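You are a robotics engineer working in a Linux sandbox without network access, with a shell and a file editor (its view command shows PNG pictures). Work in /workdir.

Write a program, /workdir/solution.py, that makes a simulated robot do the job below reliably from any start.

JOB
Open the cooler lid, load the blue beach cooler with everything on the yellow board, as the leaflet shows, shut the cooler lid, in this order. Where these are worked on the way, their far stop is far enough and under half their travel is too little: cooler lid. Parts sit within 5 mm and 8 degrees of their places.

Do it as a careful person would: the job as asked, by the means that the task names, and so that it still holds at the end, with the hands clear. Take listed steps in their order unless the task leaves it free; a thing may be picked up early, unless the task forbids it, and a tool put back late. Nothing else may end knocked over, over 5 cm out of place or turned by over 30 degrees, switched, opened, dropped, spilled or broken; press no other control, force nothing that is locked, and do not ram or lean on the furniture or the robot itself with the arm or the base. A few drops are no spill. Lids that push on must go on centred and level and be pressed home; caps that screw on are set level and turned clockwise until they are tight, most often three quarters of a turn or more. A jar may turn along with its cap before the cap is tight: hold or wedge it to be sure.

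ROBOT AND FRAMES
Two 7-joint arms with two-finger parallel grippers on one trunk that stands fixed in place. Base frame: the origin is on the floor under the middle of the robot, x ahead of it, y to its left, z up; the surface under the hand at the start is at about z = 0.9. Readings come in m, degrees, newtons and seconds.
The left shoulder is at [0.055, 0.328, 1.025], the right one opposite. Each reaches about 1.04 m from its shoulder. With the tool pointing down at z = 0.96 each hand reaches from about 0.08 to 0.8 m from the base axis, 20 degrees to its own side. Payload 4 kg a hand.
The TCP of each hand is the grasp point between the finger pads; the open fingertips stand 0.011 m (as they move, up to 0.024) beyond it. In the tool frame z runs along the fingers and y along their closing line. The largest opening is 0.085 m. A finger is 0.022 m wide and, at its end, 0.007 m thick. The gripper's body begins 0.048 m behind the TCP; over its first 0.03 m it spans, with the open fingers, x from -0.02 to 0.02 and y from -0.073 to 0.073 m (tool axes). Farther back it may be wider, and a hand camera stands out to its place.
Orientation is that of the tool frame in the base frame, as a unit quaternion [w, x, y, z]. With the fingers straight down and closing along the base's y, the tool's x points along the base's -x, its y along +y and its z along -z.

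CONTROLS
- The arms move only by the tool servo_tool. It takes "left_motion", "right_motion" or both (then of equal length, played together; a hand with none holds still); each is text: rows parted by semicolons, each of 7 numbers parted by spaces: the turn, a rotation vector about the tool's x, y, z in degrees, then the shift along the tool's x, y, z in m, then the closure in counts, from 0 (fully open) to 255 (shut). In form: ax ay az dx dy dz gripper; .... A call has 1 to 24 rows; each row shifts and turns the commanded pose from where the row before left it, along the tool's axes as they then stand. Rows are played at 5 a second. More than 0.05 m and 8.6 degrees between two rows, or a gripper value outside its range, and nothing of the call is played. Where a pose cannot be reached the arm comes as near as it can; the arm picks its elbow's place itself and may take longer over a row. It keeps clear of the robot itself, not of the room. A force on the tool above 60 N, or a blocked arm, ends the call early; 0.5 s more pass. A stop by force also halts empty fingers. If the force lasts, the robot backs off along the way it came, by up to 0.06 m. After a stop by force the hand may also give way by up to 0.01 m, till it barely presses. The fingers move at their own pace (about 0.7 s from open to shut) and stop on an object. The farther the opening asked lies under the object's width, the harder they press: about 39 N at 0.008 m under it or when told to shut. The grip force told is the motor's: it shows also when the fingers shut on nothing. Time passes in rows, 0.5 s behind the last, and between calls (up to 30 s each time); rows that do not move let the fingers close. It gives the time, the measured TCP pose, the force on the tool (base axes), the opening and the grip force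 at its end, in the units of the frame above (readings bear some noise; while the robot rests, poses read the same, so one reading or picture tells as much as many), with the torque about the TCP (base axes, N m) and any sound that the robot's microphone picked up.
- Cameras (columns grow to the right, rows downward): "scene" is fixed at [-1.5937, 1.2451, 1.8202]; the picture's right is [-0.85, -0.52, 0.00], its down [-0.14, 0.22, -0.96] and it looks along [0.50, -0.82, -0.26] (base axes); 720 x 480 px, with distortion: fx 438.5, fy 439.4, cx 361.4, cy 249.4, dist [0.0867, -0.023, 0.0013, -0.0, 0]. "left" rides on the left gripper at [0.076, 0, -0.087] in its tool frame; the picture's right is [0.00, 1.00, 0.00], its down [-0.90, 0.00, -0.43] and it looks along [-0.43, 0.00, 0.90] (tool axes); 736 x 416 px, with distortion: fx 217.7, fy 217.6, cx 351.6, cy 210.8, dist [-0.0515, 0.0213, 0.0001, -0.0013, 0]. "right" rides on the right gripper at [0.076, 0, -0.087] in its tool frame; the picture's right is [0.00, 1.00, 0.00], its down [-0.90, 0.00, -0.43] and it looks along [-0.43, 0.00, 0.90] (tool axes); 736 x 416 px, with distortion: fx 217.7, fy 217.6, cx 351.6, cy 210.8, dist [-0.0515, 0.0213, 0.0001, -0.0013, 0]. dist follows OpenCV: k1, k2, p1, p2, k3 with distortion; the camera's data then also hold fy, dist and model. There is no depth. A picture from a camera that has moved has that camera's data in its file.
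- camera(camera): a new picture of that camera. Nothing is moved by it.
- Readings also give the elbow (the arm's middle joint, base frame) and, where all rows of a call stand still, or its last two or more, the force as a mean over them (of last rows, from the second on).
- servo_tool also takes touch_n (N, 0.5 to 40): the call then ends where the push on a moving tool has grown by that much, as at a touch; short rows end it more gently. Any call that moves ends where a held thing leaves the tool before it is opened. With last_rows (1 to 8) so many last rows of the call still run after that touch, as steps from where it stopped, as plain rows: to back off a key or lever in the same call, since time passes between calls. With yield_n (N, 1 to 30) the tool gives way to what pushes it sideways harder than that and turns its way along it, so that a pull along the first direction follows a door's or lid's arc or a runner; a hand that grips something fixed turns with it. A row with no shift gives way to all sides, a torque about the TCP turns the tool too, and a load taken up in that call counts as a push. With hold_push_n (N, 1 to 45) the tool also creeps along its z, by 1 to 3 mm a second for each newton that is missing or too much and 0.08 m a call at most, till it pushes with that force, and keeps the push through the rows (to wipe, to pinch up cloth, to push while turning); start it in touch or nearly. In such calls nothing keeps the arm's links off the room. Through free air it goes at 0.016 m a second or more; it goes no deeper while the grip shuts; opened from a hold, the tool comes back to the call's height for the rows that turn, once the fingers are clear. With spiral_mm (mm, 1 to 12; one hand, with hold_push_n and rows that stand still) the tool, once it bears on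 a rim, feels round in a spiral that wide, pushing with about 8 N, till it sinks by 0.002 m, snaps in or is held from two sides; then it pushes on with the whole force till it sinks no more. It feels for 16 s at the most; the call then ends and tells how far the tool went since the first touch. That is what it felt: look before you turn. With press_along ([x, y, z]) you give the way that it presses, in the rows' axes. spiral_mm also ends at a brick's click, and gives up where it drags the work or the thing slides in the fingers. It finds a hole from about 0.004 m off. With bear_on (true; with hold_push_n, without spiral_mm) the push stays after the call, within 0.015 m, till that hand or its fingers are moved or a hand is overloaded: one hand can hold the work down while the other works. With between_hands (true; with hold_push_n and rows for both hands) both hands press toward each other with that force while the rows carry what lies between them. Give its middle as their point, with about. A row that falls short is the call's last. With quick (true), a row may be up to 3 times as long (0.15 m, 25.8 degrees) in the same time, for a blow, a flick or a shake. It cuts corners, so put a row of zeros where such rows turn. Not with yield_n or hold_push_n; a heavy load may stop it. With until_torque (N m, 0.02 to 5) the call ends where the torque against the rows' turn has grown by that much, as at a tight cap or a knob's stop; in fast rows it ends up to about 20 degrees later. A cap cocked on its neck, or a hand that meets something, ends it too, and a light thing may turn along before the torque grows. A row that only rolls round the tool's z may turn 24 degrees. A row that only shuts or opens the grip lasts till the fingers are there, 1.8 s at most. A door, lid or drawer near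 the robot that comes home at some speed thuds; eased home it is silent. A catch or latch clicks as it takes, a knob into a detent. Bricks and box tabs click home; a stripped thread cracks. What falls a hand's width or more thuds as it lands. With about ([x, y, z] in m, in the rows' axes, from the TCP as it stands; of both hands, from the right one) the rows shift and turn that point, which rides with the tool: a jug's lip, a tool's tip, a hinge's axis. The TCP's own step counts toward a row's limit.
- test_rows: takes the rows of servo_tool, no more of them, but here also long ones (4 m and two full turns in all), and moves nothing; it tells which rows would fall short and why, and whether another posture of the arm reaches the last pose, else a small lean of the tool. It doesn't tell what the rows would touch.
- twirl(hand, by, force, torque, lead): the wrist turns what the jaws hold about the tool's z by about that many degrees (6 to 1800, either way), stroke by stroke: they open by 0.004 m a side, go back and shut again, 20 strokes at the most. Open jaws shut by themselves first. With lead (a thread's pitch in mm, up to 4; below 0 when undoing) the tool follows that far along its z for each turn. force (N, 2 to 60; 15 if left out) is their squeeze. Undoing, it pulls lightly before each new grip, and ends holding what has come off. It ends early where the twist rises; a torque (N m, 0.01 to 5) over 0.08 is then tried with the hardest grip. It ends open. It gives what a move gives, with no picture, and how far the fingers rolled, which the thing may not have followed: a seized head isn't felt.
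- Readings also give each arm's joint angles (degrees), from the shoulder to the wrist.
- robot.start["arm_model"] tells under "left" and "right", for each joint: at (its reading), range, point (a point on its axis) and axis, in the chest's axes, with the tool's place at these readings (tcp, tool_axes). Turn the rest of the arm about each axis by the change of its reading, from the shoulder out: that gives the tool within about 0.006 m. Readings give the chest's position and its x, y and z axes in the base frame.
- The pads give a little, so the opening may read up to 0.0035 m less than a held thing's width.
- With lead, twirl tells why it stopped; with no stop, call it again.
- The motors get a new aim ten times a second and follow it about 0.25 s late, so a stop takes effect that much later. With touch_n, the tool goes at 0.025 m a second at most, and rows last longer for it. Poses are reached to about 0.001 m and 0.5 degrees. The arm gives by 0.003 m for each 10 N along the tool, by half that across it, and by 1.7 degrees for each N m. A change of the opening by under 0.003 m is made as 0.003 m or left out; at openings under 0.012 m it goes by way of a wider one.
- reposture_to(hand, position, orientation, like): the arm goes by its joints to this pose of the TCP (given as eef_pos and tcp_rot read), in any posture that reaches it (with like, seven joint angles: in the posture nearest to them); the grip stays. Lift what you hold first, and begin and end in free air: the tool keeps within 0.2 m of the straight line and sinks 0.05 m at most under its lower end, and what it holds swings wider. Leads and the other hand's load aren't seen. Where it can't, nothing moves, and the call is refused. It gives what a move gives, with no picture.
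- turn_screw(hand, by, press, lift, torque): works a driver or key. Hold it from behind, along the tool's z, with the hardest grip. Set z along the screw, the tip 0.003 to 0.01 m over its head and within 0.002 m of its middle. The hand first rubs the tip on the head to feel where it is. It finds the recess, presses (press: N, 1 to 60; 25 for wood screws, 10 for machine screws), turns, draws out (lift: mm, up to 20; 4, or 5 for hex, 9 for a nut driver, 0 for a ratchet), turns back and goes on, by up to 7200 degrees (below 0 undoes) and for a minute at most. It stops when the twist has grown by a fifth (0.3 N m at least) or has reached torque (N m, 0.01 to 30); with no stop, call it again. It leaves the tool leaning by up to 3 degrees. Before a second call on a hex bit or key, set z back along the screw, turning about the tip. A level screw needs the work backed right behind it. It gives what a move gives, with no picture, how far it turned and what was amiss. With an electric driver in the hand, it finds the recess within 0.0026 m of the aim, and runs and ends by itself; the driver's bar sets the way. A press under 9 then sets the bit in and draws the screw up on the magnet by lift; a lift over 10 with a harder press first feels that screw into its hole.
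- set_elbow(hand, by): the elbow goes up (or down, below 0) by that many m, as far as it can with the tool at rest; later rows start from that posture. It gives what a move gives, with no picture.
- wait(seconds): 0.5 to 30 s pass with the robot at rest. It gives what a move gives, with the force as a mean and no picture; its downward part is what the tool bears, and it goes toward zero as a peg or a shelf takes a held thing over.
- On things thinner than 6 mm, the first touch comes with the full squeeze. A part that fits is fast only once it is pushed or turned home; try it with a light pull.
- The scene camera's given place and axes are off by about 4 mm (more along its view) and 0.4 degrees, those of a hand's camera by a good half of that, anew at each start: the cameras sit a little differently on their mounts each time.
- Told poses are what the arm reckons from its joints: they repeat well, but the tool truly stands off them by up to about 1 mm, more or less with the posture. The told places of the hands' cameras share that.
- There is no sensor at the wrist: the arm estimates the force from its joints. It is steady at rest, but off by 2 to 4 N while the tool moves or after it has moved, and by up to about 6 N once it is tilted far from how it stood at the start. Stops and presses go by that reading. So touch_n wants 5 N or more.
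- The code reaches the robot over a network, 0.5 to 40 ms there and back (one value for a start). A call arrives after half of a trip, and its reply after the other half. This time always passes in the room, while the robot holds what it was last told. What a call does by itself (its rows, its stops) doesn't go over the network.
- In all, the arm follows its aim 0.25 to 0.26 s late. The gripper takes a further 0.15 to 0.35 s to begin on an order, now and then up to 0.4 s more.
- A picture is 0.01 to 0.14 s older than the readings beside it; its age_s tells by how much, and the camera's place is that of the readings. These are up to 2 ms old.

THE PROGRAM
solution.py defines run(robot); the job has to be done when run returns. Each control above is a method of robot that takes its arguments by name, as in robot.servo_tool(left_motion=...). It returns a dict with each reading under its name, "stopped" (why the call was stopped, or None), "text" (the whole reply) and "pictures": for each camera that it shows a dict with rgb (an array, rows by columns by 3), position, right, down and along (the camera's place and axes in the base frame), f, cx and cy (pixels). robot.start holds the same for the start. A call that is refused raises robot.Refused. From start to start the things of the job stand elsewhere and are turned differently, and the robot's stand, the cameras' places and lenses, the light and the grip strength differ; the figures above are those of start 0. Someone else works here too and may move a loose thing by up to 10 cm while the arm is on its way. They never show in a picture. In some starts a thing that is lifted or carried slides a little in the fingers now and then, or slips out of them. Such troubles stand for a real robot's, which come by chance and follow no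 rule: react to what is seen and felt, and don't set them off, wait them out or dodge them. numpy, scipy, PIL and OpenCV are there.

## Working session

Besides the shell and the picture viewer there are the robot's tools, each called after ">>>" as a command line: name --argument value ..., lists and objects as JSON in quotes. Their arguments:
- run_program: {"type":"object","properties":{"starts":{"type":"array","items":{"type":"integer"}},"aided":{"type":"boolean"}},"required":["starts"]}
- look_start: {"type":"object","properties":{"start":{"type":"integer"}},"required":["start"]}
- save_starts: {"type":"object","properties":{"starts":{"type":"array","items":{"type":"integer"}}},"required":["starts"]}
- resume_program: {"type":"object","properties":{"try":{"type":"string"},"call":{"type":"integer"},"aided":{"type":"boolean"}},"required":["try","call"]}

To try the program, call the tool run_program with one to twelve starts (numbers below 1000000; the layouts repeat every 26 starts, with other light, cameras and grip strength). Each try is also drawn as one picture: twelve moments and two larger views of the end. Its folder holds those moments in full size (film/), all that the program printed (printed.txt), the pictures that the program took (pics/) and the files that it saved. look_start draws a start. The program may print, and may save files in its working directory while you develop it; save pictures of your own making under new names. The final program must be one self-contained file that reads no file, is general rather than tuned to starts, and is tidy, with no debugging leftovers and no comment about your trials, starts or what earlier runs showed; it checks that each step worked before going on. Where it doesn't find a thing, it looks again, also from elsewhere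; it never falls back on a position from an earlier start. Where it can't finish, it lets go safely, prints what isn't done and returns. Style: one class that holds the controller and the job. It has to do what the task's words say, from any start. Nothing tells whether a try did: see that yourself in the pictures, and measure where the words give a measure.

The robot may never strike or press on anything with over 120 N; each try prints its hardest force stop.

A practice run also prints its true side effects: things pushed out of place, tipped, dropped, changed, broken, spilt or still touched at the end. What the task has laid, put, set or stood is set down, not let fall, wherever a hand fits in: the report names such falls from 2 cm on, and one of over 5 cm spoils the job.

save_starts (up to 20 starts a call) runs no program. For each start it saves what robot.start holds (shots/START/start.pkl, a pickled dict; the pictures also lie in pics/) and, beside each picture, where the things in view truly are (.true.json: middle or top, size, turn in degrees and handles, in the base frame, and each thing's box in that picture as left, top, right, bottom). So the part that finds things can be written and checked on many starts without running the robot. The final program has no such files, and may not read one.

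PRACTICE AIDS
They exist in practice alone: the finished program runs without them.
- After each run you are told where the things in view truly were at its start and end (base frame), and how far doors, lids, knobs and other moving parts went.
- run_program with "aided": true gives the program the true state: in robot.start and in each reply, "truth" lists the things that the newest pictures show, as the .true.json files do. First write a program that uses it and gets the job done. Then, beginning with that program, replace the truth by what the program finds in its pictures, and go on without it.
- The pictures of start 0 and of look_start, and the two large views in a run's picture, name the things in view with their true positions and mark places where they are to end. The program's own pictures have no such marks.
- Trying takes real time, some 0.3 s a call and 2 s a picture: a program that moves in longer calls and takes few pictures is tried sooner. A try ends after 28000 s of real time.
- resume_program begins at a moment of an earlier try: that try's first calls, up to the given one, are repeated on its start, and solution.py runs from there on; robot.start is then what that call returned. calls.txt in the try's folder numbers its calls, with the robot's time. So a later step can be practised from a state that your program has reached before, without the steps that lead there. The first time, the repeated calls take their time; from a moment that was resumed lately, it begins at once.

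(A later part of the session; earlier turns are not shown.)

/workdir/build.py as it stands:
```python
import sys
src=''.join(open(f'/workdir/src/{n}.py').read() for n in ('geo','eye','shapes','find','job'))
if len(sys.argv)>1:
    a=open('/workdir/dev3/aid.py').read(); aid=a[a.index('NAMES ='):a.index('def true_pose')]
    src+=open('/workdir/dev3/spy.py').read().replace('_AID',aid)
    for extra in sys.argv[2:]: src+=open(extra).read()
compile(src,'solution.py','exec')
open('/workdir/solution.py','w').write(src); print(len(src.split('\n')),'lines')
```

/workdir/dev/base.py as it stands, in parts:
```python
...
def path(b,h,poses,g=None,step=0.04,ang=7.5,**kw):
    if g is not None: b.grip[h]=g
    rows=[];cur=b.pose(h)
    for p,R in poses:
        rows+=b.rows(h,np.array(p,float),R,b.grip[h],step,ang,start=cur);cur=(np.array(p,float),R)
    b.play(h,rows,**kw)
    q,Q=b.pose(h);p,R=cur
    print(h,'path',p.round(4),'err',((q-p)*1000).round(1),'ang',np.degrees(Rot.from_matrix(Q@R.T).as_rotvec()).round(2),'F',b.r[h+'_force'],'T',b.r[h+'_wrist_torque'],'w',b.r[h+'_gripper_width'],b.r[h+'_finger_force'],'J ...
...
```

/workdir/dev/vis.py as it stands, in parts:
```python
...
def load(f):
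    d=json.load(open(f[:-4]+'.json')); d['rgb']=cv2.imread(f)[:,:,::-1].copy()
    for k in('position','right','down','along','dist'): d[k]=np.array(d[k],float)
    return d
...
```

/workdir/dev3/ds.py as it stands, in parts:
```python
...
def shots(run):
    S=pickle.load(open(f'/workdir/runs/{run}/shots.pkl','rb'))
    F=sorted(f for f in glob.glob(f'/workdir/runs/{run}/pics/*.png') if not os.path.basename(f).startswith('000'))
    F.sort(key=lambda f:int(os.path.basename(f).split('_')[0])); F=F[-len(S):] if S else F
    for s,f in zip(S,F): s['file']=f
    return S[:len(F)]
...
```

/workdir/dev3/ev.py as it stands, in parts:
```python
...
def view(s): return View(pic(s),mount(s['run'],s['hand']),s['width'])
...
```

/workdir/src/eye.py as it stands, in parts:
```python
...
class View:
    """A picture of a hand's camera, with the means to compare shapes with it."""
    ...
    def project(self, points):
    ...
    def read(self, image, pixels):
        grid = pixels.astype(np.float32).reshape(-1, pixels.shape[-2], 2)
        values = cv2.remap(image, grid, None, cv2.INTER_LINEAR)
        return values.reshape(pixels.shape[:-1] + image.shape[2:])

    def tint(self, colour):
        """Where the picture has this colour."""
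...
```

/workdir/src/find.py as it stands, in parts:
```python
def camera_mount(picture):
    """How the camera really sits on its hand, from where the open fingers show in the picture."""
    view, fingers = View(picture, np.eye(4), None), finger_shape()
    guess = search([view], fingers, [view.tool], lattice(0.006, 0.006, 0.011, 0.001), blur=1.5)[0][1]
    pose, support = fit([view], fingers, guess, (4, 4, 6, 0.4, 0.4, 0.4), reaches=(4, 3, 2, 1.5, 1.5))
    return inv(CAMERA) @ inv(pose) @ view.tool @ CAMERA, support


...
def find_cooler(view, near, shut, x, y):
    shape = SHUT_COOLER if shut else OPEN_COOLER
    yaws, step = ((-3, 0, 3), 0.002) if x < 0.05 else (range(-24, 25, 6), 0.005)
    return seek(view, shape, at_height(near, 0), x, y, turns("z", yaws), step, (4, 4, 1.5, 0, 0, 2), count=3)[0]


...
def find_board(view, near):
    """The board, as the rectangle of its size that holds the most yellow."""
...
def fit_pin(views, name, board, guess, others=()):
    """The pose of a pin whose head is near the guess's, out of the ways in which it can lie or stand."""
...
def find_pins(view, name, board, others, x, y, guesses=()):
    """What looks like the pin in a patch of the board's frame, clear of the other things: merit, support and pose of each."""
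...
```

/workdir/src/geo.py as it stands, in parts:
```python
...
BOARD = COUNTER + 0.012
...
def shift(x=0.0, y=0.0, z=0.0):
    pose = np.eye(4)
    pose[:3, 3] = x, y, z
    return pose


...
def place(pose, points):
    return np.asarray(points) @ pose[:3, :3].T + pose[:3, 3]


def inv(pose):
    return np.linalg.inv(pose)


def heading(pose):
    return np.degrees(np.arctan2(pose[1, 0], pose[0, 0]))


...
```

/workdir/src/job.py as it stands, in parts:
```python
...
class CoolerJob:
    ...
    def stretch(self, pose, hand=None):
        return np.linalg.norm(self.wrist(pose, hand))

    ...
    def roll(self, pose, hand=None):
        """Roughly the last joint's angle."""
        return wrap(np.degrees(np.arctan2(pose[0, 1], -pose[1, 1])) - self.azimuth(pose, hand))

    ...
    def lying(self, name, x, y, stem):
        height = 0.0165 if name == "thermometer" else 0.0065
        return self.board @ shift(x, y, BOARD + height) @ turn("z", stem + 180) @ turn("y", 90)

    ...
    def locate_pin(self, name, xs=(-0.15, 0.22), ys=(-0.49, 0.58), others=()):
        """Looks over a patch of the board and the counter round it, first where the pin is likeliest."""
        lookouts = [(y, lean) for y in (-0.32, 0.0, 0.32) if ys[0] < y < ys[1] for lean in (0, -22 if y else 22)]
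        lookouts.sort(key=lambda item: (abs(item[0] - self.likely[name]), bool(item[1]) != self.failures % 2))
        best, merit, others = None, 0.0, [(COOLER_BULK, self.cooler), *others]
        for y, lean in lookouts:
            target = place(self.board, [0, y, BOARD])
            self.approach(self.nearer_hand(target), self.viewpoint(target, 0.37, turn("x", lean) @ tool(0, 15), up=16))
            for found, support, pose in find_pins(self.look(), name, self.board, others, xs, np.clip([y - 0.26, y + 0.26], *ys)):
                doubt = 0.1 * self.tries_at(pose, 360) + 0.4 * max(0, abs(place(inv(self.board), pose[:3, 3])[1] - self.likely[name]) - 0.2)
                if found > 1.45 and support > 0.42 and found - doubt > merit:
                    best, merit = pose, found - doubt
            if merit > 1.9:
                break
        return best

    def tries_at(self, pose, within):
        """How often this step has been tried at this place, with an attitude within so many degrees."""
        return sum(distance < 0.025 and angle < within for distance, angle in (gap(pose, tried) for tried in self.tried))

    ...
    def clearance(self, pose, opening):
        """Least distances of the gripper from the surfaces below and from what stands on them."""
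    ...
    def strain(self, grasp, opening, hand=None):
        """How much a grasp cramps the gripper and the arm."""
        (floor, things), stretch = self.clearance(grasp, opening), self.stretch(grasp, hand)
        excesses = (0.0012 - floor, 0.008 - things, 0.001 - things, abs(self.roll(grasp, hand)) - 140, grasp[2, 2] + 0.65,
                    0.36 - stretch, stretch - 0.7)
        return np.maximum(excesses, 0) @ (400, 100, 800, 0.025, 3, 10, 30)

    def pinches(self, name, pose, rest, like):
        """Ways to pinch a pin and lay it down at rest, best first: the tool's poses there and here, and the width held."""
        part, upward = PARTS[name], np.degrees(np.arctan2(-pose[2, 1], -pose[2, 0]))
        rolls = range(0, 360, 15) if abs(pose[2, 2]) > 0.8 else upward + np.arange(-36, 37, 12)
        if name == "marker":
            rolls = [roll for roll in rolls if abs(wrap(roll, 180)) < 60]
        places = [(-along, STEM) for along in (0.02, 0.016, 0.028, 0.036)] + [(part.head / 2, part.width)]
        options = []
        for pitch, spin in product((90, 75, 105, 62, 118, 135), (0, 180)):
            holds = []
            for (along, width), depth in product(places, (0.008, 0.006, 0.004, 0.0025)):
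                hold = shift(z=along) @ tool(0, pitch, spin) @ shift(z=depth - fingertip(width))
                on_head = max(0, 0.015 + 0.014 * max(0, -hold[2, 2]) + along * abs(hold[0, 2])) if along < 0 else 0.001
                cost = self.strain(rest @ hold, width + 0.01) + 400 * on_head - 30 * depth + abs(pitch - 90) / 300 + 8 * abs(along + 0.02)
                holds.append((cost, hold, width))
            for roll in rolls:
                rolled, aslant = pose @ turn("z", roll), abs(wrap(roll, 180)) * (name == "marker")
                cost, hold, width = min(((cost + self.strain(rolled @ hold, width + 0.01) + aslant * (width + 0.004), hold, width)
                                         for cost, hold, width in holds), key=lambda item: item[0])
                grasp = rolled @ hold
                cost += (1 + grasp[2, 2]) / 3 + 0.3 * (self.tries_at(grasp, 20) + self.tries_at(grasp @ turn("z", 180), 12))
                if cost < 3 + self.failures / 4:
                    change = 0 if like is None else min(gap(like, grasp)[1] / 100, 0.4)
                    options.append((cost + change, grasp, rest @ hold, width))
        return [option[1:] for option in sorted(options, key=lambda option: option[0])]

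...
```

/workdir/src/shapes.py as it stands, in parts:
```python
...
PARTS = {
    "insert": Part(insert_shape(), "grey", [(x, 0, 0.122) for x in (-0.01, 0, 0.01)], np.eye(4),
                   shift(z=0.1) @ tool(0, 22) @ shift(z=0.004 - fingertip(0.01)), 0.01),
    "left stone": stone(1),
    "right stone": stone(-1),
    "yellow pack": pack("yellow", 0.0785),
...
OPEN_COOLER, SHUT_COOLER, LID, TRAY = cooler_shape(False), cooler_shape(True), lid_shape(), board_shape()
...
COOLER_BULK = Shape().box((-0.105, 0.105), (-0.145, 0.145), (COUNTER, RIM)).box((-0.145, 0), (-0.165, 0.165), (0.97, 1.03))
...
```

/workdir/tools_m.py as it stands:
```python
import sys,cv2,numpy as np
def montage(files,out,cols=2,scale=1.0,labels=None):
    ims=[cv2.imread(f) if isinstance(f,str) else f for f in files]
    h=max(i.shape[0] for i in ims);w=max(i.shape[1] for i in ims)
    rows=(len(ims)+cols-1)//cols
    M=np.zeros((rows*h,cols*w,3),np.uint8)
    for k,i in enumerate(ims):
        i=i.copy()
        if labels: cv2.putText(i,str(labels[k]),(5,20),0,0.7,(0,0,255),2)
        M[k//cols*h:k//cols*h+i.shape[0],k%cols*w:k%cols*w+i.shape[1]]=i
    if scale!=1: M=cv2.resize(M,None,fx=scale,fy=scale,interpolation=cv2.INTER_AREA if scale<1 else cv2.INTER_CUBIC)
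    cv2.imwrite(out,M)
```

View /workdir/v/a.png

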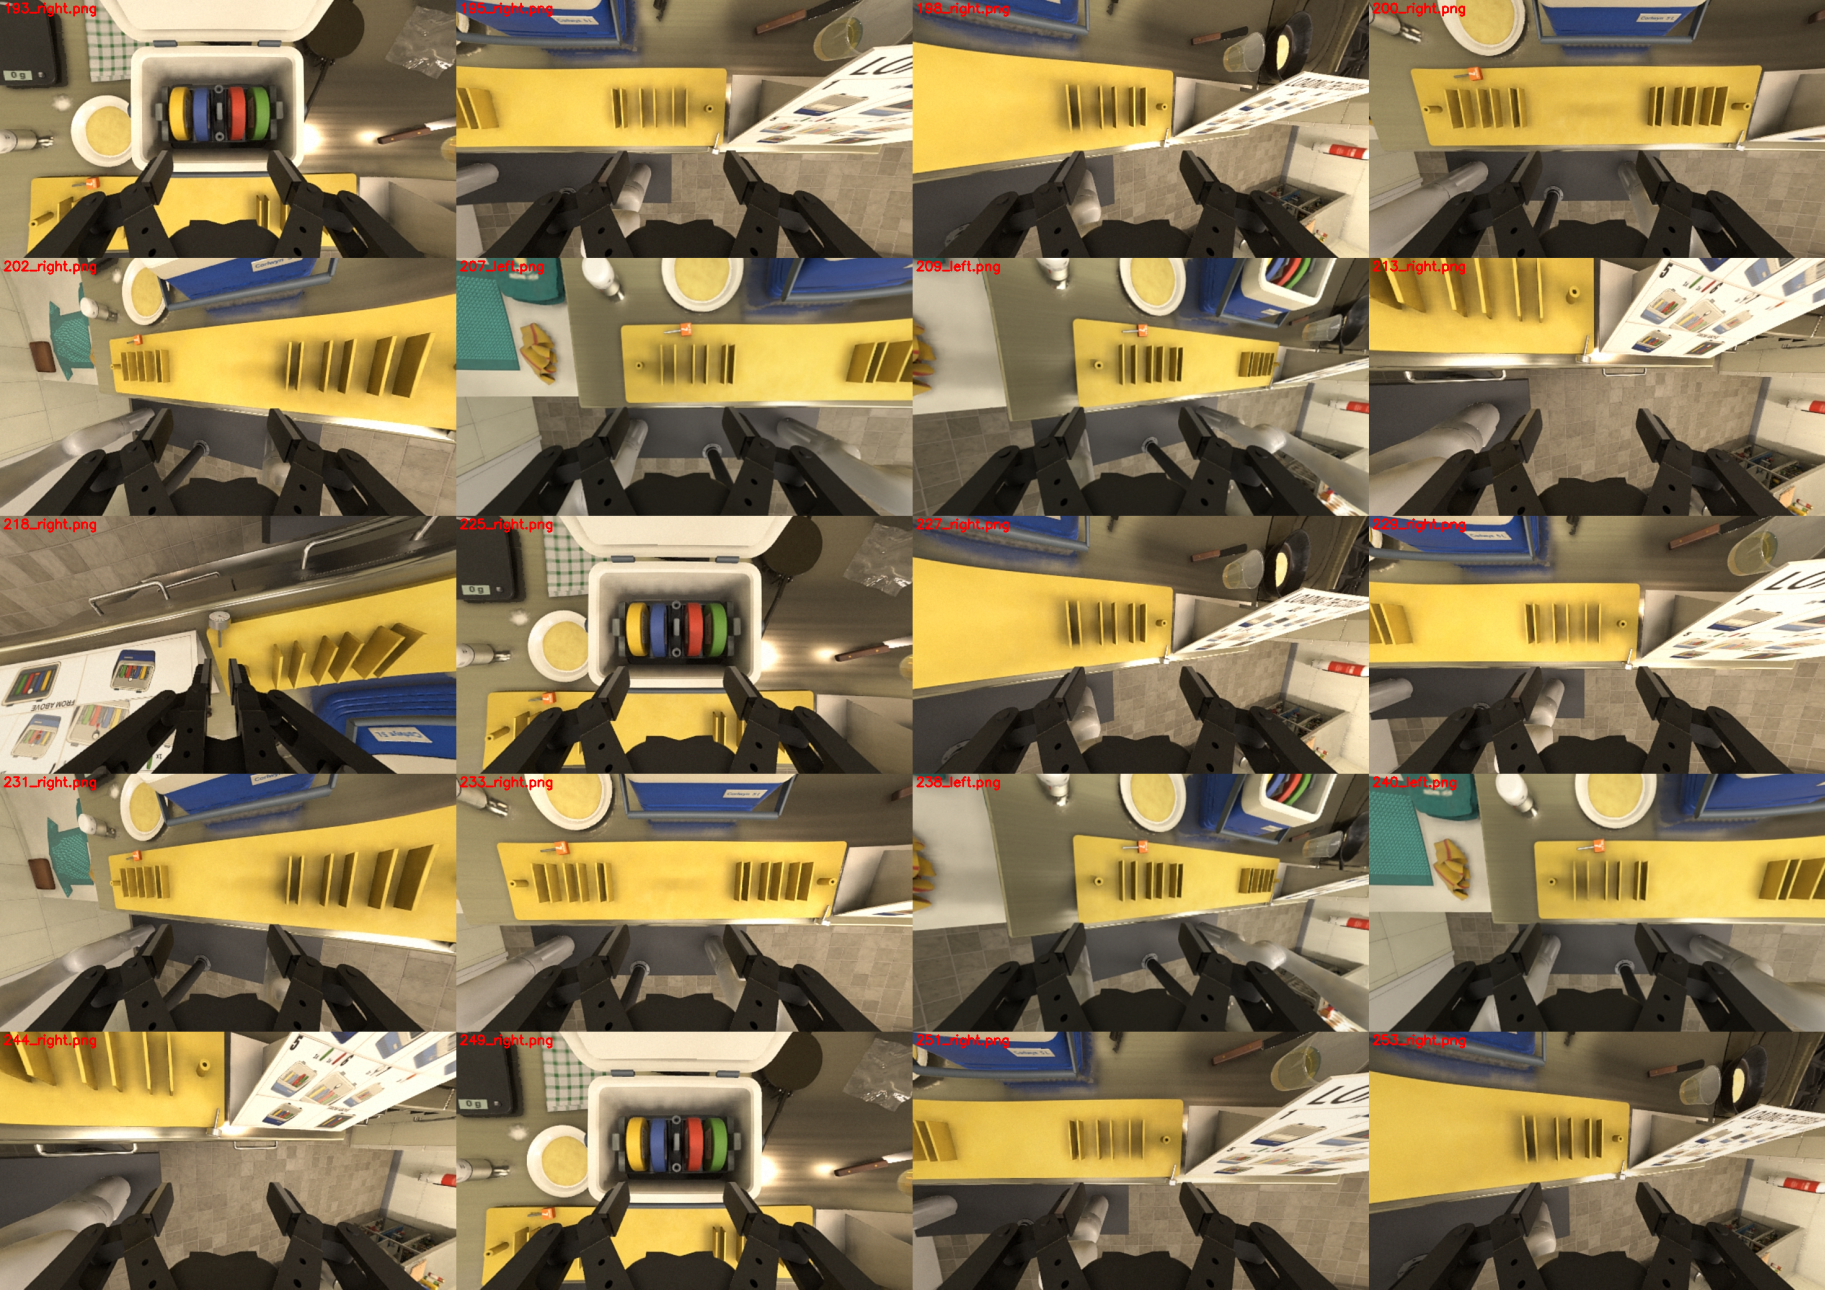

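```bash
cd /workdir && python3 - <<'E'
import sys; sys.path.insert(0,'/workdir')
from tools_m import montage
import glob,os
F=sorted(glob.glob('runs/059_start144/pics/*.png'))
N=[218,270,292,316,319,347,350,373,377,380,394,396]
G=[f for f in F if int(os.path.basename(f)[:3]) in N]
montage(G,'v/a.png',cols=3,labels=[os.path.basename(f) for f in G],scale=0.8)
E
sed -n 236,262p runs/059_start144/calls.txt | cut -c1-80
```

```text
236 455.1 s servo_tool
237 455.1 s camera
238 459.0 s servo_tool
239 459.0 s camera
240 463.1 s servo_tool
241 463.1 s camera
242 467.1 s servo_tool
243 467.1 s camera
244 472.1 s servo_tool
245 473.6 s reposture_to
246 476.9 s servo_tool
247 476.9 s camera
248 481.4 s servo_tool
249 481.4 s camera
250 486.1 s servo_tool
251 487.6 s reposture_to
252 492.9 s servo_tool
253 492.9 s camera
254 495.4 s servo_tool
255 496.1 s servo_tool
256 499.0 s servo_tool
257 499.0 s camera
258 501.9 s servo_tool
259 501.9 s camera
260 505.2 s servo_tool
261 505.2 s camera
262 509.4 s servo_tool
```

View /workdir/v/a.png

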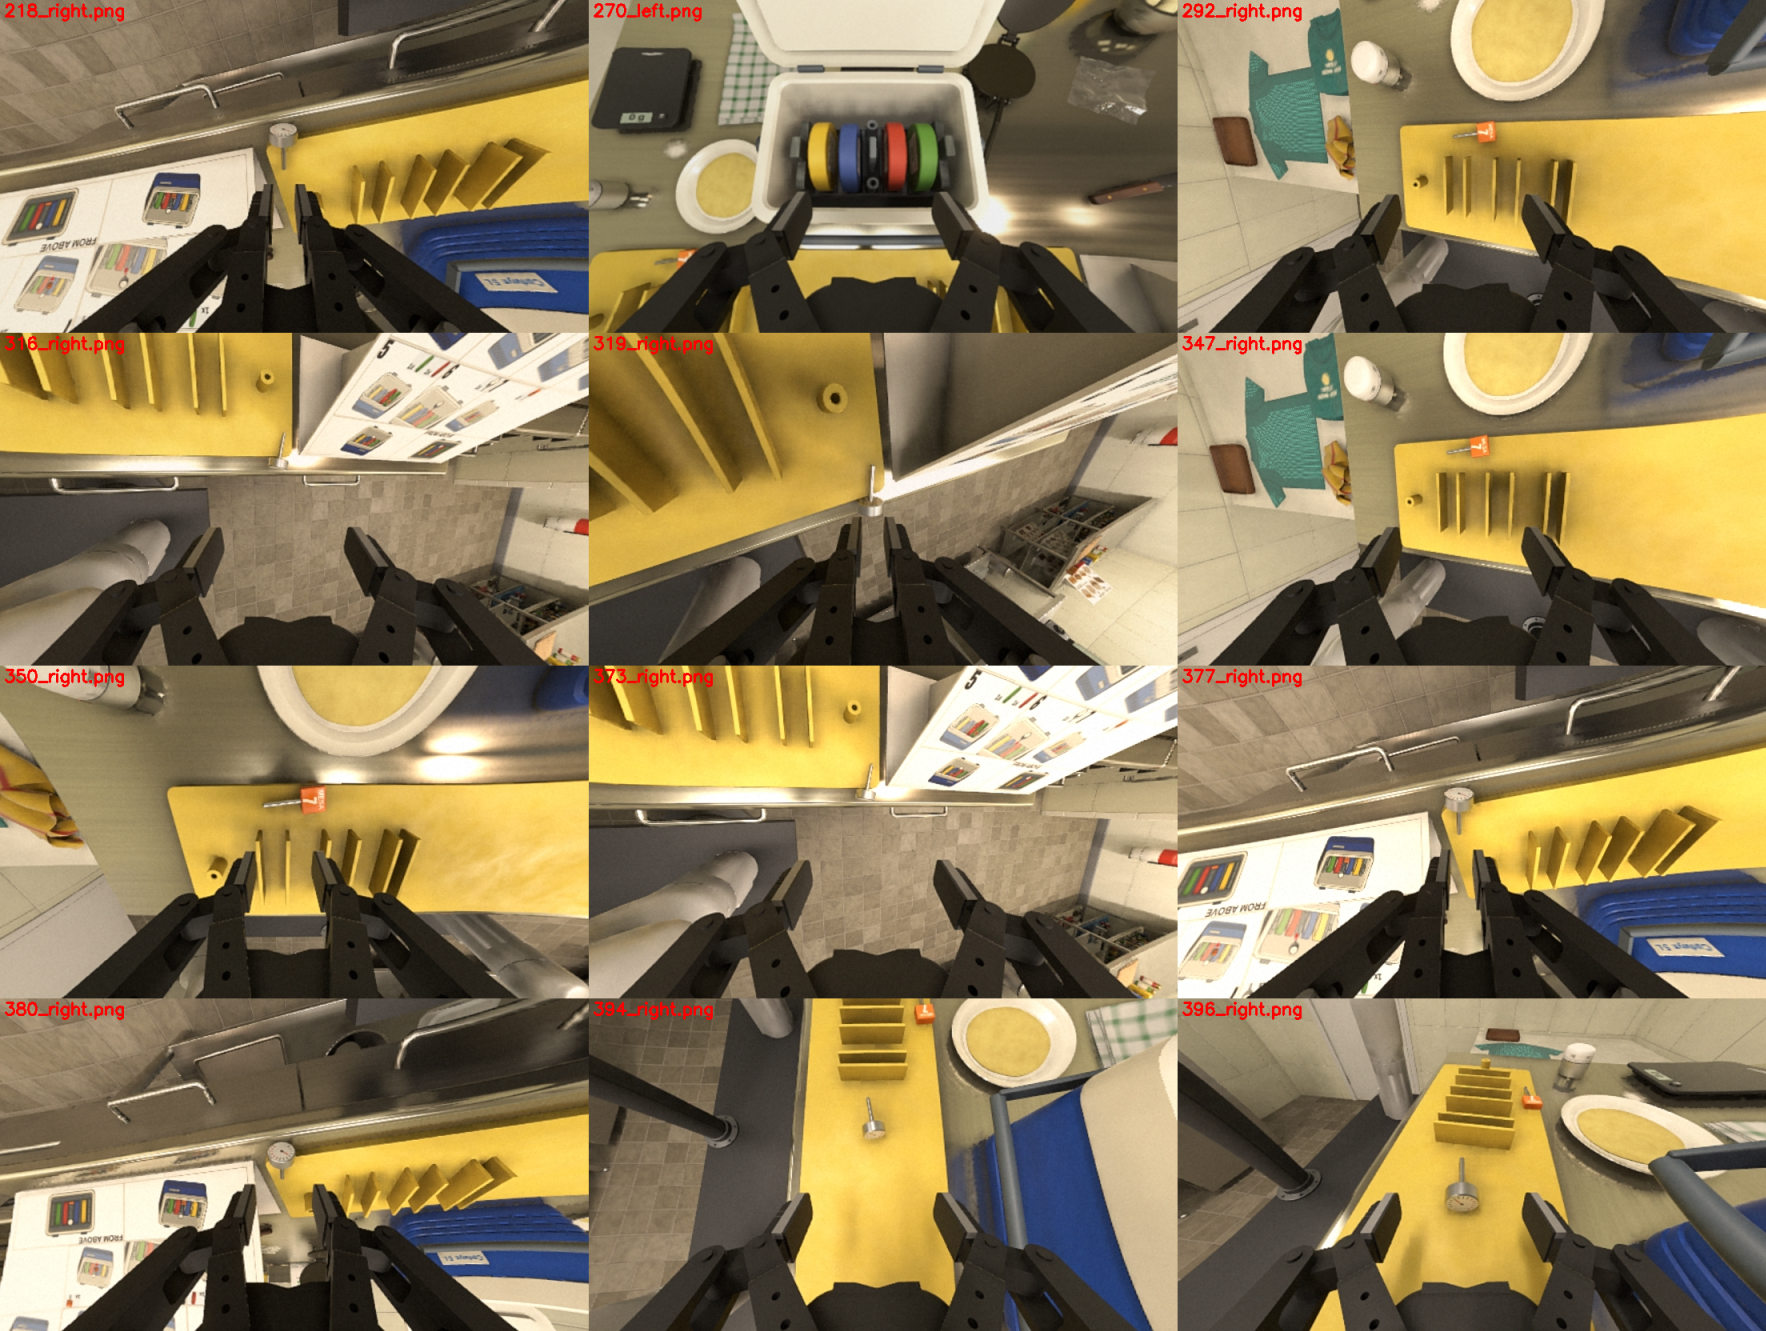

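```bash
cd /workdir && cat > dev3/q12.py <<'E'
exec(open('/workdir/dev3/ev.py').read())
import json
# hue of the marker's head in the start-to-start pictures
from multiprocessing import Pool
def one(d):
    run=os.path.basename(d); out=[]
    if not os.path.exists(d+'/shots.pkl'): return None
    for s in shots(run):
        if s['name']!='marker' or not s['tag'].startswith('see_pin'): continue
        t=[t for t in s['truth'] if t['name']=='table marker']
        if not t: continue
        s['run']=run; v=view(s); p=v.project(np.array([t[0]['centre']]))[0].astype(int)
        w=v.hsv[max(p[1]-35,0):p[1]+35,max(p[0]-35,0):p[0]+35].reshape(-1,3); h=(w[:,0]+180)%360-180
        k=(h>-15)&(h<33)&(w[:,1]>0.5)&(w[:,2]>60)
        if k.sum()>40: return run,np.percentile(h[k],[10,50,90]).round(1),np.median(w[k,1]).round(2)
D=[d for d in sorted(glob.glob('/workdir/runs/0[45]*_start*')) if os.path.basename(d)[:3] in('041','043','046','054')]
with Pool(2) as p: R=[r for r in p.map(one,D) if r]
for r in sorted(R,key=lambda r:r[1][1])[:8]+sorted(R,key=lambda r:r[1][1])[-4:]: print(r)
for n,box in (('292_right',(360,410,150,180)),('350_right',(370,410,150,190))):
    im=cv2.imread(f'runs/059_start144/pics/{n}.png')[:,:,::-1].astype(np.float32); w=cv2.cvtColor(cv2.GaussianBlur(im,(0,0),0.6),cv2.COLOR_RGB2HSV)[box[2]:box[3],box[0]:box[1]].reshape(-1,3)
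    h=(w[:,0]+180)%360-180; k=(h>-15)&(h<33)&(w[:,1]>0.3); print(n,k.sum(),np.percentile(h[k],[10,50,90]),np.percentile(w[k,1],[10,50,90]))
E
python3 dev3/q12.py; sed -n '/STEP thermometer/,/STEP turn/p' runs/041_start40/log.txt | grep -v "^ *[0-9.]* \(move\|play\|unwind\) " | cut -c1-150 | head -60
```

```text
('041_start61', array([19.7, 21.3, 29. ]), np.float32(0.58))
('041_start44', array([19.2, 21.4, 29.3]), np.float32(0.61))
('054_start128', array([19.1, 21.9, 30.2]), np.float32(0.68))
('054_start132', array([19.8, 22.1, 29. ]), np.float32(0.68))
('046_start107', array([19.4, 22.2, 31.2]), np.float32(0.6))
('043_start81', array([20.8, 22.5, 30.1]), np.float32(0.63))
('054_start126', array([21.4, 22.9, 28.5]), np.float32(0.67))
('041_start50', array([21.3, 23. , 29.9]), np.float32(0.62))
('046_start103', array([24.3, 27.3, 29.7]), np.float32(0.68))
('054_start124', array([26.4, 29.1, 31.3]), np.float32(0.63))
('043_start89', array([26.9, 29.4, 31.8]), np.float32(0.61))
('043_start92', array([27.5, 31.2, 32.2]), np.float32(0.67))
292_right 615 [22.6266 25.5614 30.9992] [0.5223 0.7489 0.8031]
350_right 1116 [20.8775 22.8851 29.3535] [0.4313 0.7145 0.8089]
 277.4 STEP thermometer
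 280.5   LOOK 35 thermometer locate_pin<locate_pin
 280.5      locate thermometer [0.243, -0.59, 0.916] -101.0 90 err [ 0.6 -0.5 -0.4] 0
 284.0   LOOK 36 thermometer see_pin<see_pin
 284.0      pin thermometer [0.243, -0.59, 0.916] -101.0 90 err [0.7 3.7 5.4] 0
 289.4   LOOK 37 thermometer see_pin<see_pin
 289.4      pin thermometer [0.243, -0.59, 0.916] -101.0 90 err [ 0.9 -0.1 -0.4] 0
 289.4 TROUBLE the thermometer lay where the right hand could not get at it ['load_pin', 'lay_out']
 293.2 back_off back_off r [ 0.249 -0.566  1.14 ] e [-0.2  1.3  0.2] F [0.0, -1.2, -1.5] w 0.0163 0.1 J [-14  -8  22  97  14  85  24] 
 294.7 grip back_off r [ 0.249 -0.564  1.14 ] e [-0.3 -1.1  0.1] F [0.1, -0.7, -1.3] w 0.0852 0.1 J [-14  -8  22  97  14  85  24] 
 298.0   LOOK 38 thermometer look_inside<is_loaded
 300.9   LOOK 39 thermometer locate_pin<locate_pin
 304.4   LOOK 40 thermometer locate_pin<locate_pin
 304.4      locate thermometer [0.243, -0.59, 0.916] -101.0 90 err [ 0.5 -0.8 -0.4] 0
 307.8   LOOK 41 thermometer see_pin<see_pin
 307.8      pin thermometer [0.243, -0.59, 0.916] -101.0 90 err [0.8 3.4 5. ] 0
 318.3   LOOK 42 thermometer see_pin<see_pin
 318.3      pin thermometer [0.243, -0.59, 0.916] -101.0 90 err [ 0.1  0.8 -0.4] 0
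 318.3 TROUBLE the thermometer lay where the right hand could not get at it ['load_pin', 'lay_out']
 321.9 back_off back_off r [ 0.222 -0.583  1.14 ] e [-0.3 -0.2  0. ] F [0.1, -0.6, -1.2] w 0.016 0.0 J [ -49  -10   17  100   -9   81 -124] 
 323.6 grip back_off r [ 0.221 -0.583  1.14 ] e [ 0.   0.  -0.2] F [0.3, -0.5, -1.2] w 0.0852 0.0 J [ -49  -10   17  100   -9   81 -124] 
 337.6   LOOK 43 thermometer look_inside<is_loaded
 340.7   LOOK 44 thermometer locate_pin<locate_pin
 343.7   LOOK 45 thermometer locate_pin<locate_pin
 347.7   LOOK 46 thermometer locate_pin<locate_pin
 351.5   LOOK 47 thermometer locate_pin<locate_pin
 360.6   LOOK 48 thermometer locate_pin<locate_pin
 363.7   LOOK 49 thermometer locate_pin<locate_pin
 363.7      locate thermometer [0.243, -0.59, 0.916] -101.0 90 err [ 0.8 -0.7 -0.4] 0
 371.2   LOOK 50 thermometer see_pin<see_pin
 371.2      pin thermometer [0.243, -0.59, 0.916] -101.0 90 err [0.7 4.  6.6] 0
 376.0   LOOK 51 thermometer see_pin<see_pin
 376.0      pin thermometer [0.243, -0.59, 0.916] -101.0 90 err [ 1.1  1.  -0.4] 0
 380.2   LOOK 52 thermometer see_pin<see_pin
 380.2      pin thermometer [0.243, -0.59, 0.916] -101.0 90 err [ 1.   1.6 -0.3] 0
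 385.0 feel take r [ 0.213 -0.583  0.934] e [ 0.7  0.1 -0.7] F [-0.9, -0.9, 0.2] w 0.0423 0.0 J [ 24 -46  73 138  43  40  12] 
 386.7 grip take r [ 0.213 -0.583  0.933] e [-0.3 -0.2 -0.1] F [-0.7, -0.8, -0.9] w 0.032 34.9 J [ 24 -46  73 138  43  40  12] 
 395.2 feel lay_out r [ 0.337 -0.082  0.948] e [ 1.4 -0.4  0.3] F [0.6, -1.5, 0.0] w 0.032 35.1 J [140 -30 101 123   8  38  59] 
 396.3 grip release r [ 0.339 -0.082  0.948] e [ 0.  -0.1  0. ] F [0.6, -1.4, 0.3] w 0.0564 0.1 J [140 -30 101 123   8  38  59] 
 409.9   LOOK 53 thermometer see_pin<see_pin
 409.9      pin thermometer [0.335, -0.053, 0.928] 8.0 90 err [-0.3  2.6 -0.4] 0
 413.4   LOOK 54 thermometer see_pin<see_pin
 413.4      pin thermometer [0.335, -0.053, 0.928] 8.0 90 err [-0.1  1.8 -0.4] 0
 417.3 feel take r [ 0.341 -0.091  0.935] e [ 0.9 -0.4  0.5] F [1.1, -1.4, 1.5] w 0.0485 0.0 J [ -2  36   8 130 -70  75 167] 
 419.1 grip take r [ 0.342 -0.091  0.935] e [-0.1  0.   0.1] F [1.3, -0.8, 5.0] w 0.0316 34.3 J [ -2  36   7 130 -70  75 168] 
 427.7   LOOK 55 thermometer aim<aim
 427.7      held thermometer [0.659, -0.201, 1.126] 100.0 0 err [ 1.2 -0.1 -1.4] 0
 427.7      slide [ 1. -0.  0.  0.  0.  0.]
 432.4 feel lower r [ 0.651 -0.201  1.071] e [ 0.3 -0.4  0.4] F [0.6, -2.0, -0.9] w 0.0313 34.5 J [ 14  24  -3  75   8  57 162] 
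 433.7 feel lower r [ 0.651 -0.201  1.053] e [ 0.4  0.1 -0. ] F [-0.1, -3.7, 0.3] w 0.0313 34.3 J [ 14  25  -3  78   9  55 161] 
 433.7      lowered in 4
 434.9 grip release r [ 0.651 -0.201  1.053] e [ 0.   0.7 -0.1] F [-0.9, -2.1, -0.4] w 0.0372 0.2 J [ 14  25  -3  78   9  54 160] 
 444.6   LOOK 56 thermometer look_inside<is_loaded
 444.6 STEP turn the dial upright
```

```bash
cd /workdir && python3 - <<'E'
import glob,os,collections,re
T=collections.defaultdict(list)
for d in sorted(glob.glob('runs/0[45]*_start*')):
    r=os.path.basename(d)[:3]
    if r not in('041','043','046','053','054','059'): continue
    st=int(d.split('start')[1]); L=[l.strip() for l in open(d+'/printed.txt') if re.match(r'^[a-z ]+: ',l)]
    L=[l for l in L if not l.startswith('secure')]
    short=lambda l: l.split(':')[0].replace('thermometer','TH').replace('marker','MK').replace(' ','')+':'+('slip' if 'slipped' in l else 'gone' if 'no longer' in l else 'noget' if 'get at' in l else 'miss' if 'not close' in l else 'met' if 'met some' in l else 'sit' if 'sit in' in l else l.split(':')[1][:30])
    T[st%26].append(f"{r}/{st}[{' '.join(map(short,L))}]")
for k in sorted(T): print(k,' '.join(T[k]))
E
```

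```text
0 046/78[] 054/130[leftstone:slip leftstone:slip rightstone:slip]
1 041/53[] 054/131[]
2 041/54[MK:slip] 054/132[TH:miss]
3 043/81[rightstone:slip MK:slip MK:miss MK:slip shutthelid: the fingers met the lid shutthelid: the fingers met the lid shutthelid: the fingers met the lid shutthelid: the fingers met the lid] 046/107[] 054/133[]
4 043/82[insert:slip] 054/134[]
5 043/83[] 054/135[rightstone:slip bluepack:slip MK:miss]
6 046/84[] 059/136[]
7 043/85[rightstone:slip rightstone:gone rightstone:gone rightstone:gone rightstone: the right stone was not found rightstone:gone] 059/137[]
8 041/60[TH:met TH:met TH:met TH:met TH:met TH:met TH:met TH:met TH:met] 043/86[MK:slip] 059/138[]
9 041/61[] 059/139[insert:slip MK:gone]
10 043/88[] 053/114[TH: the thermometer did not stay ] 059/140[MK:miss]
11 043/89[] 053/115[insert:gone] 059/141[]
12 046/90[MK:miss] 053/116[TH:miss] 059/142[TH:miss MK:slip]
13 043/91[] 053/117[] 059/143[]
14 041/40[TH:noget TH:noget] 043/92[MK:slip] 053/118[] 059/144[TH:noget TH:noget TH:gone TH:gone TH:met TH:gone]
15 041/67[insert:gone rightstone:slip redpack:sit] 053/119[yellowpack:slip] 059/145[rightstone:slip rightstone:slip redpack:slip]
16 046/94[greenpack:slip] 053/120[MK:slip] 059/146[]
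17 046/95[] 053/121[] 059/147[TH:gone]
18 041/44[] 053/122[bluepack:slip MK:miss MK:noget]
19 046/97[greenpack:gone] 053/123[leftstone:slip]
20 046/98[TH:miss] 054/124[]
21 046/99[] 054/125[]
22 046/100[greenpack:sit redpack:slip] 054/126[rightstone: the right hand did not get wh yellowpack:slip]
23 046/101[] 054/127[]
24 041/50[] 054/128[insert:gone]
25 046/103[yellowpack:slip bluepack:slip] 054/129[MK:noget MK:gone]
```

```bash
cd /workdir && cat dev3/ds.py; cat runs/059_start144/pics/195_right.json; ls dev3/w*.py; cat dev3/w11.py | head -40
```

```text
import pickle,glob,json,cv2,numpy as np,os
def shots(run):
    S=pickle.load(open(f'/workdir/runs/{run}/shots.pkl','rb'))
    F=sorted(f for f in glob.glob(f'/workdir/runs/{run}/pics/*.png') if not os.path.basename(f).startswith('000'))
    F.sort(key=lambda f:int(os.path.basename(f).split('_')[0])); F=F[-len(S):] if S else F
    for s,f in zip(S,F): s['file']=f
    return S[:len(F)]
def pic(s):
    p=dict(s['pic']); p['rgb']=cv2.imread(s['file'])[:,:,::-1].copy(); return p
{"position": [0.3413, -0.4726, 1.2829], "right": [0.0071, -1.0, 0.0041], "down": [-0.9842, -0.0062, 0.1769], "along": [-0.1769, -0.0054, -0.9842], "f": 217.7, "cx": 351.6, "cy": 210.8, "fy": 217.6, "dist": [-0.0515, 0.0213, 0.0001, -0.0013, 0], "model": "radial", "age_s": 0.041}dev3/w.py
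dev3/w1.py
dev3/w10.py
dev3/w11.py
dev3/w2.py
dev3/w3.py
dev3/w4.py
dev3/w5.py
dev3/w6.py
dev3/w7.py
dev3/w8.py
dev3/w9.py
exec(open('/workdir/dev3/ev.py').read())
run='026_start21'; S=shots(run); part=PARTS['blue pack']
for i in (35,36,37):
    s=S[i]; s['run']=run; v=view(s); top=s['board']@shift(z=BOARD); t0=time.process_time()
    for y in (0.24,-0.24):
        F=seek(v,part.shape,top@shift(0,y,0.004),0.04,0.16,turns('x',range(-44,45,4)),0.002,(3,3,2,2,2,2),[(TRAY,s['board'])],(0,0,0.05),8)
        print(i,y,[(place(p,[0,0,0.053]).round(3).tolist(),round(np.degrees(np.arcsin(-p[1,2]))),round(float(su),2),round(float(shade(v,part,p)),2)) for p,su in F[:4]],round(time.process_time()-t0,1))
```

```bash
cd /workdir && cat > dev3/q13.py <<'E'
exec(open('/workdir/dev3/ev.py').read()); exec(open('/workdir/src/job.py').read())
import json
d='/workdir/runs/059_start144/pics/'
def P(n):
    p=json.load(open(d+n+'.json')); p['rgb']=cv2.imread(d+n+'.png')[:,:,::-1].copy(); return p
M={h:camera_mount(P('000_'+h))[0] for h in('left','right')}
def V(n,w=0.0852): return View(P(n),M[n.split('_')[1]],w)
board,_=find_board(V('200_right'),shift(0.333,-0.151)); cooler,_=find_cooler(V('193_right'),shift(0.605,-0.205),False,0.012,0.012)
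print(board[:3,3],heading(board))
if __name__=='__main__':
  for n,y in (('195_right',-.32),('198_right',-.32),('200_right',0),('202_right',0),('207_left',.32),('209_left',.32),('227_right',-.32),('229_right',-.32),('251_right',-.32),('253_right',-.32),('262_left',.32),('264_left',.32),('286_left',.32),('288_left',.32),('340_left',.32),('342_left',.32)):
    F=find_pins(V(n),'thermometer',board,[(COOLER_BULK,cooler)],(-0.15,0.22),np.clip([y-.26,y+.26],-0.49,0.58))
    print(n,[(round(float(f),2),round(float(s),2),place(inv(board),p[:3,3]).round(3).tolist()) for f,s,p in F])
E
python3 dev3/q13.py
```

```text
[ 0.3329 -0.152   0.    ] 0.567590742343983
195_right [(1.7, 0.54, [-0.095, -0.446, 0.931]), (1.83, 0.69, [-0.11, -0.436, 0.916])]
198_right [(1.54, 0.49, [-0.081, -0.447, 0.931]), (1.44, 0.53, [0.144, -0.18, 0.916]), (1.26, 0.47, [-0.115, -0.388, 0.932])]
200_right [(1.32, 0.43, [0.173, 0.133, 0.925]), (1.22, 0.38, [0.119, 0.19, 0.919]), (1.18, 0.35, [0.152, 0.185, 0.915])]
202_right [(1.43, 0.5, [0.174, 0.159, 0.92]), (1.19, 0.46, [0.152, -0.171, 0.916]), (1.07, 0.36, [0.122, 0.221, 0.916])]
207_left [(1.88, 0.55, [0.07, 0.318, 0.927]), (1.15, 0.4, [0.173, 0.439, 0.92]), (1.16, 0.44, [0.203, 0.467, 0.916])]
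209_left [(1.84, 0.45, [0.096, 0.33, 0.928]), (1.22, 0.25, [0.168, 0.34, 0.916]), (1.22, 0.38, [0.134, 0.303, 0.919])]
227_right [(1.6, 0.52, [-0.082, -0.447, 0.931]), (1.54, 0.63, [-0.11, -0.434, 0.916]), (1.46, 0.56, [0.144, -0.177, 0.916])]
229_right [(1.73, 0.55, [-0.093, -0.451, 0.931]), (1.83, 0.67, [-0.11, -0.436, 0.916])]
251_right [(1.72, 0.57, [-0.095, -0.45, 0.932]), (1.8, 0.67, [-0.11, -0.436, 0.916])]
253_right [(1.49, 0.42, [-0.087, -0.434, 0.931]), (1.38, 0.49, [0.144, -0.186, 0.916]), (1.48, 0.59, [-0.111, -0.436, 0.916])]
262_left [(1.87, 0.55, [0.07, 0.318, 0.927]), (1.08, 0.37, [0.166, 0.463, 0.915])]
264_left [(1.81, 0.45, [0.099, 0.33, 0.931]), (1.3, 0.34, [0.152, 0.319, 0.919]), (1.32, 0.41, [0.179, 0.353, 0.919])]
286_left [(1.85, 0.43, [0.097, 0.33, 0.928]), (1.28, 0.32, [0.177, 0.351, 0.916]), (1.42, 0.6, [0.205, 0.496, 0.92])]
288_left [(1.83, 0.52, [0.072, 0.318, 0.927]), (1.11, 0.37, [0.169, 0.462, 0.915])]
340_left [(1.8, 0.48, [0.096, 0.33, 0.928]), (1.39, 0.43, [0.157, 0.336, 0.916]), (1.24, 0.3, [0.2, 0.359, 0.916])]
342_left [(1.88, 0.55, [0.07, 0.318, 0.927]), (1.12, 0.4, [0.173, 0.439, 0.92])]
```

```bash
cd /workdir && cat > dev3/q14.py <<'E'
__name__='x'; exec(open('/workdir/dev3/q13.py').read())
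j=object.__new__(CoolerJob); j.board,j.cooler,j.hand,j.tried,j.failures,j.occupied,j.loaded=board,cooler,'right',[],8,set(),list(PARTS)[:7]
name='thermometer'; rest=j.lying(name,0,0.085,98)
v1=V('213_right'); x,y=-0.11,-0.436
_,s,p1=max(find_pins(v1,name,board,[],(x-.06,x+.06),(y-.06,y+.06)),key=lambda i:i[0]+i[1])
p2,s2=fit_pin([v1,V('218_right',0.016)],name,board,p1,[(TRAY,board)])
for p in(p1,p2):
    print(place(inv(board),p[:3,3]),(inv(board)@p)[:3,2])
    for g,dn,w in j.pinches(name,p,rest,None)[:8]:
        print('  w',w,'strain',round(j.strain(g,w+.01),2),round(j.strain(dn,w+.01),2),'clear',np.round(j.clearance(g,w+.01),4),'roll',round(j.roll(g)),'z',g[:3,2].round(2),'x',g[:3,0].round(2),'stretch',round(j.stretch(g),2),place(inv(p),g[:3,3]).round(3))
E
python3 dev3/q14.py
cat > dev3/q15.py <<'E'
exec(open('/workdir/dev3/ev.py').read())
from multiprocessing import Pool
def one(d):
    run=os.path.basename(d); out=[]
    if not os.path.exists(d+'/shots.pkl'): return out
    for i,s in enumerate(shots(run)):
        if 'thermometer' not in s['name'] or not s['tag'].startswith(('locate_pin','see_pin')): continue
        t=[t for t in s['truth'] if t['name']=='dial thermometer']
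        if not t: continue
        s['run']=run; v=view(s); x,y,_=place(inv(s['board']),t[0]['centre'])
        g=np.stack(np.meshgrid(np.arange(-.1,.1,.0015)+x,np.arange(-.1,.1,.0015)+y,BOARD+.01),-1)[:,:,0]
        b=cv2.blur(v.read(v.tint('orange'),v.project(place(s['board'],g))),(13,13))>=0.45
        if b.any(): out.append((round(float(np.abs(g[b][:,:2]-[x,y]).max(1).min()),3),run,i,s['name'],s['tag']))
        else: out.append((1,))
    return out
D=[d for d in sorted(glob.glob('/workdir/runs/0[45]*_start*')) if os.path.basename(d)[:3] in('041','043','046','054','058')]
with Pool(2) as p: R=sorted(sum(p.map(one,D),[]))
print(len(R)); [print(r) for r in R[:25]]
E
python3 dev3/q15.py
```

```text
[ 0.3329 -0.152   0.    ] 0.567590742343983
[-0.111  -0.4347  0.9214] [-0.9746  0.2241  0.0001]
  w 0.006 strain 0.73 0.0 clear [0.0011 0.0056] roll 19 z [-0.09 -0.4  -0.91] x [ 0.98 -0.21 -0.  ] stretch 0.32 [-0.02  -0.009 -0.016]
  w 0.006 strain 0.8 0.0 clear [0.0042 0.0019] roll -125 z [ 0.25 -0.06 -0.97] x [-0.94  0.21 -0.26] stretch 0.34 [-0.021  0.    -0.014]
  w 0.006 strain 1.03 0.0 clear [0.0012 0.0039] roll -135 z [ 0.21 -0.25 -0.94] x [-0.96  0.15 -0.25] stretch 0.3 [-0.02  -0.004 -0.014]
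  w 0.006 strain 1.03 0.0 clear [0.0012 0.0039] roll 45 z [ 0.21 -0.25 -0.94] x [ 0.96 -0.15  0.25] stretch 0.3 [-0.02  -0.004 -0.014]
  w 0.006 strain 1.24 0.0 clear [0.0011 0.0056] roll -161 z [-0.09 -0.4  -0.91] x [-0.98  0.21  0.  ] stretch 0.32 [-0.02  -0.009 -0.016]
  w 0.032 strain 0.88 0.0 clear [0.0023 0.0015] roll 35 z [-0.04 -0.2  -0.98] x [ 0.98 -0.21 -0.  ] stretch 0.34 [-0.02  -0.004  0.007]
  w 0.032 strain 1.0 0.0 clear [0.0023 0.0015] roll -145 z [-0.04 -0.2  -0.98] x [-0.98  0.21  0.  ] stretch 0.34 [-0.02  -0.004  0.007]
  w 0.006 strain 1.47 0.0 clear [0.0021 0.0008] roll 67 z [ 0.46 -0.1  -0.88] x [ 0.86 -0.19  0.47] stretch 0.3 [-0.019  0.    -0.018]
[-0.1103 -0.435   0.9156] [-0.9762  0.2171 -0.0018]
  w 0.032 strain 2.31 0.0 clear [-0.      0.0017] roll -109 z [ 0.42 -0.28 -0.86] x [-0.88  0.09 -0.46] stretch 0.24 [-0.018 -0.004  0.017]
  w 0.032 strain 2.31 0.0 clear [-0.      0.0017] roll 71 z [ 0.42 -0.28 -0.86] x [ 0.88 -0.09  0.46] stretch 0.24 [-0.018 -0.004  0.017]
  w 0.006 strain 3.18 0.0 clear [-0.0047  0.0046] roll 20 z [-0.08 -0.4  -0.91] x [ 0.98 -0.21  0.  ] stretch 0.31 [-0.02  -0.009 -0.016]
  w 0.006 strain 1.98 0.0 clear [-0.0016  0.0018] roll -124 z [ 0.25 -0.05 -0.97] x [-0.94  0.2  -0.26] stretch 0.34 [-0.021  0.    -0.01 ]
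  w 0.032 strain 2.62 0.0 clear [ 0.0034 -0.0003] roll -104 z [ 0.46 -0.1  -0.88] x [-0.86  0.18 -0.47] stretch 0.29 [-0.018  0.     0.017]
  w 0.032 strain 2.62 0.0 clear [ 0.0034 -0.0003] roll 76 z [ 0.46 -0.1  -0.88] x [ 0.86 -0.18  0.47] stretch 0.29 [-0.018  0.     0.017]
  w 0.006 strain 3.43 0.0 clear [-0.0046  0.0035] roll -135 z [ 0.21 -0.25 -0.94] x [-0.96  0.15 -0.25] stretch 0.29 [-0.02  -0.004 -0.014]
  w 0.006 strain 3.43 0.0 clear [-0.0046  0.0035] roll 45 z [ 0.21 -0.25 -0.94] x [ 0.96 -0.15  0.25] stretch 0.29 [-0.02  -0.004 -0.014]
380
(0.001, '054_start127', 7, 'secure the thermometer', 'locate_pin<locate_pin')
(0.014, '046_start99', 7, 'secure the thermometer', 'locate_pin<locate_pin')
(0.014, '054_start125', 7, 'secure the thermometer', 'locate_pin<locate_pin')
(0.016, '043_start88', 7, 'secure the thermometer', 'locate_pin<locate_pin')
(0.019, '043_start89', 40, 'thermometer', 'see_pin<see_pin')
(0.02, '043_start82', 7, 'secure the thermometer', 'locate_pin<locate_pin')
(0.02, '046_start101', 7, 'secure the thermometer', 'locate_pin<locate_pin')
(0.02, '054_start132', 7, 'secure the thermometer', 'locate_pin<locate_pin')
(0.022, '043_start89', 41, 'thermometer', 'see_pin<see_pin')
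(0.022, '054_start127', 6, 'secure the thermometer', 'locate_pin<locate_pin')
(0.022, '054_start134', 7, 'secure the thermometer', 'locate_pin<locate_pin')
(0.023, '041_start54', 7, 'secure the thermometer', 'locate_pin<locate_pin')
(0.023, '046_start90', 7, 'secure the thermometer', 'locate_pin<locate_pin')
(0.028, '043_start89', 7, 'secure the thermometer', 'locate_pin<locate_pin')
(0.028, '046_start100', 7, 'secure the thermometer', 'locate_pin<locate_pin')
(0.028, '046_start84', 7, 'secure the thermometer', 'locate_pin<locate_pin')
(0.029, '043_start82', 41, 'thermometer', 'see_pin<see_pin')
(0.031, '041_start61', 7, 'secure the thermometer', 'locate_pin<locate_pin')
(0.034, '041_start53', 7, 'secure the thermometer', 'locate_pin<locate_pin')
(0.034, '046_start97', 7, 'secure the thermometer', 'locate_pin<locate_pin')
(0.034, '054_start129', 7, 'secure the thermometer', 'locate_pin<locate_pin')
(0.035, '043_start89', 39, 'thermometer', 'see_pin<see_pin')
(0.035, '046_start103', 7, 'secure the thermometer', 'locate_pin<locate_pin')
(0.037, '043_start83', 7, 'secure the thermometer', 'locate_pin<locate_pin')
(0.037, '054_start135', 7, 'secure the thermometer', 'locate_pin<locate_pin')
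```

```bash
cd /workdir && python3 - <<'E'
p='src/job.py'; s=open(p).read()
a="0.1 * self.tries_at(pose, 360) + 0.4 * max(0, abs("; assert a in s
s=s.replace(a,"0.1 * self.tries_at(pose, 360) + max(0, abs(")
a="if cost < 3 + self.failures / 4:"; assert a in s
s=s.replace(a,"if cost < min(3 + self.failures / 2, 5):")
open(p,'w').write(s)
E
python3 build.py spy
```

```text
1563 lines
```

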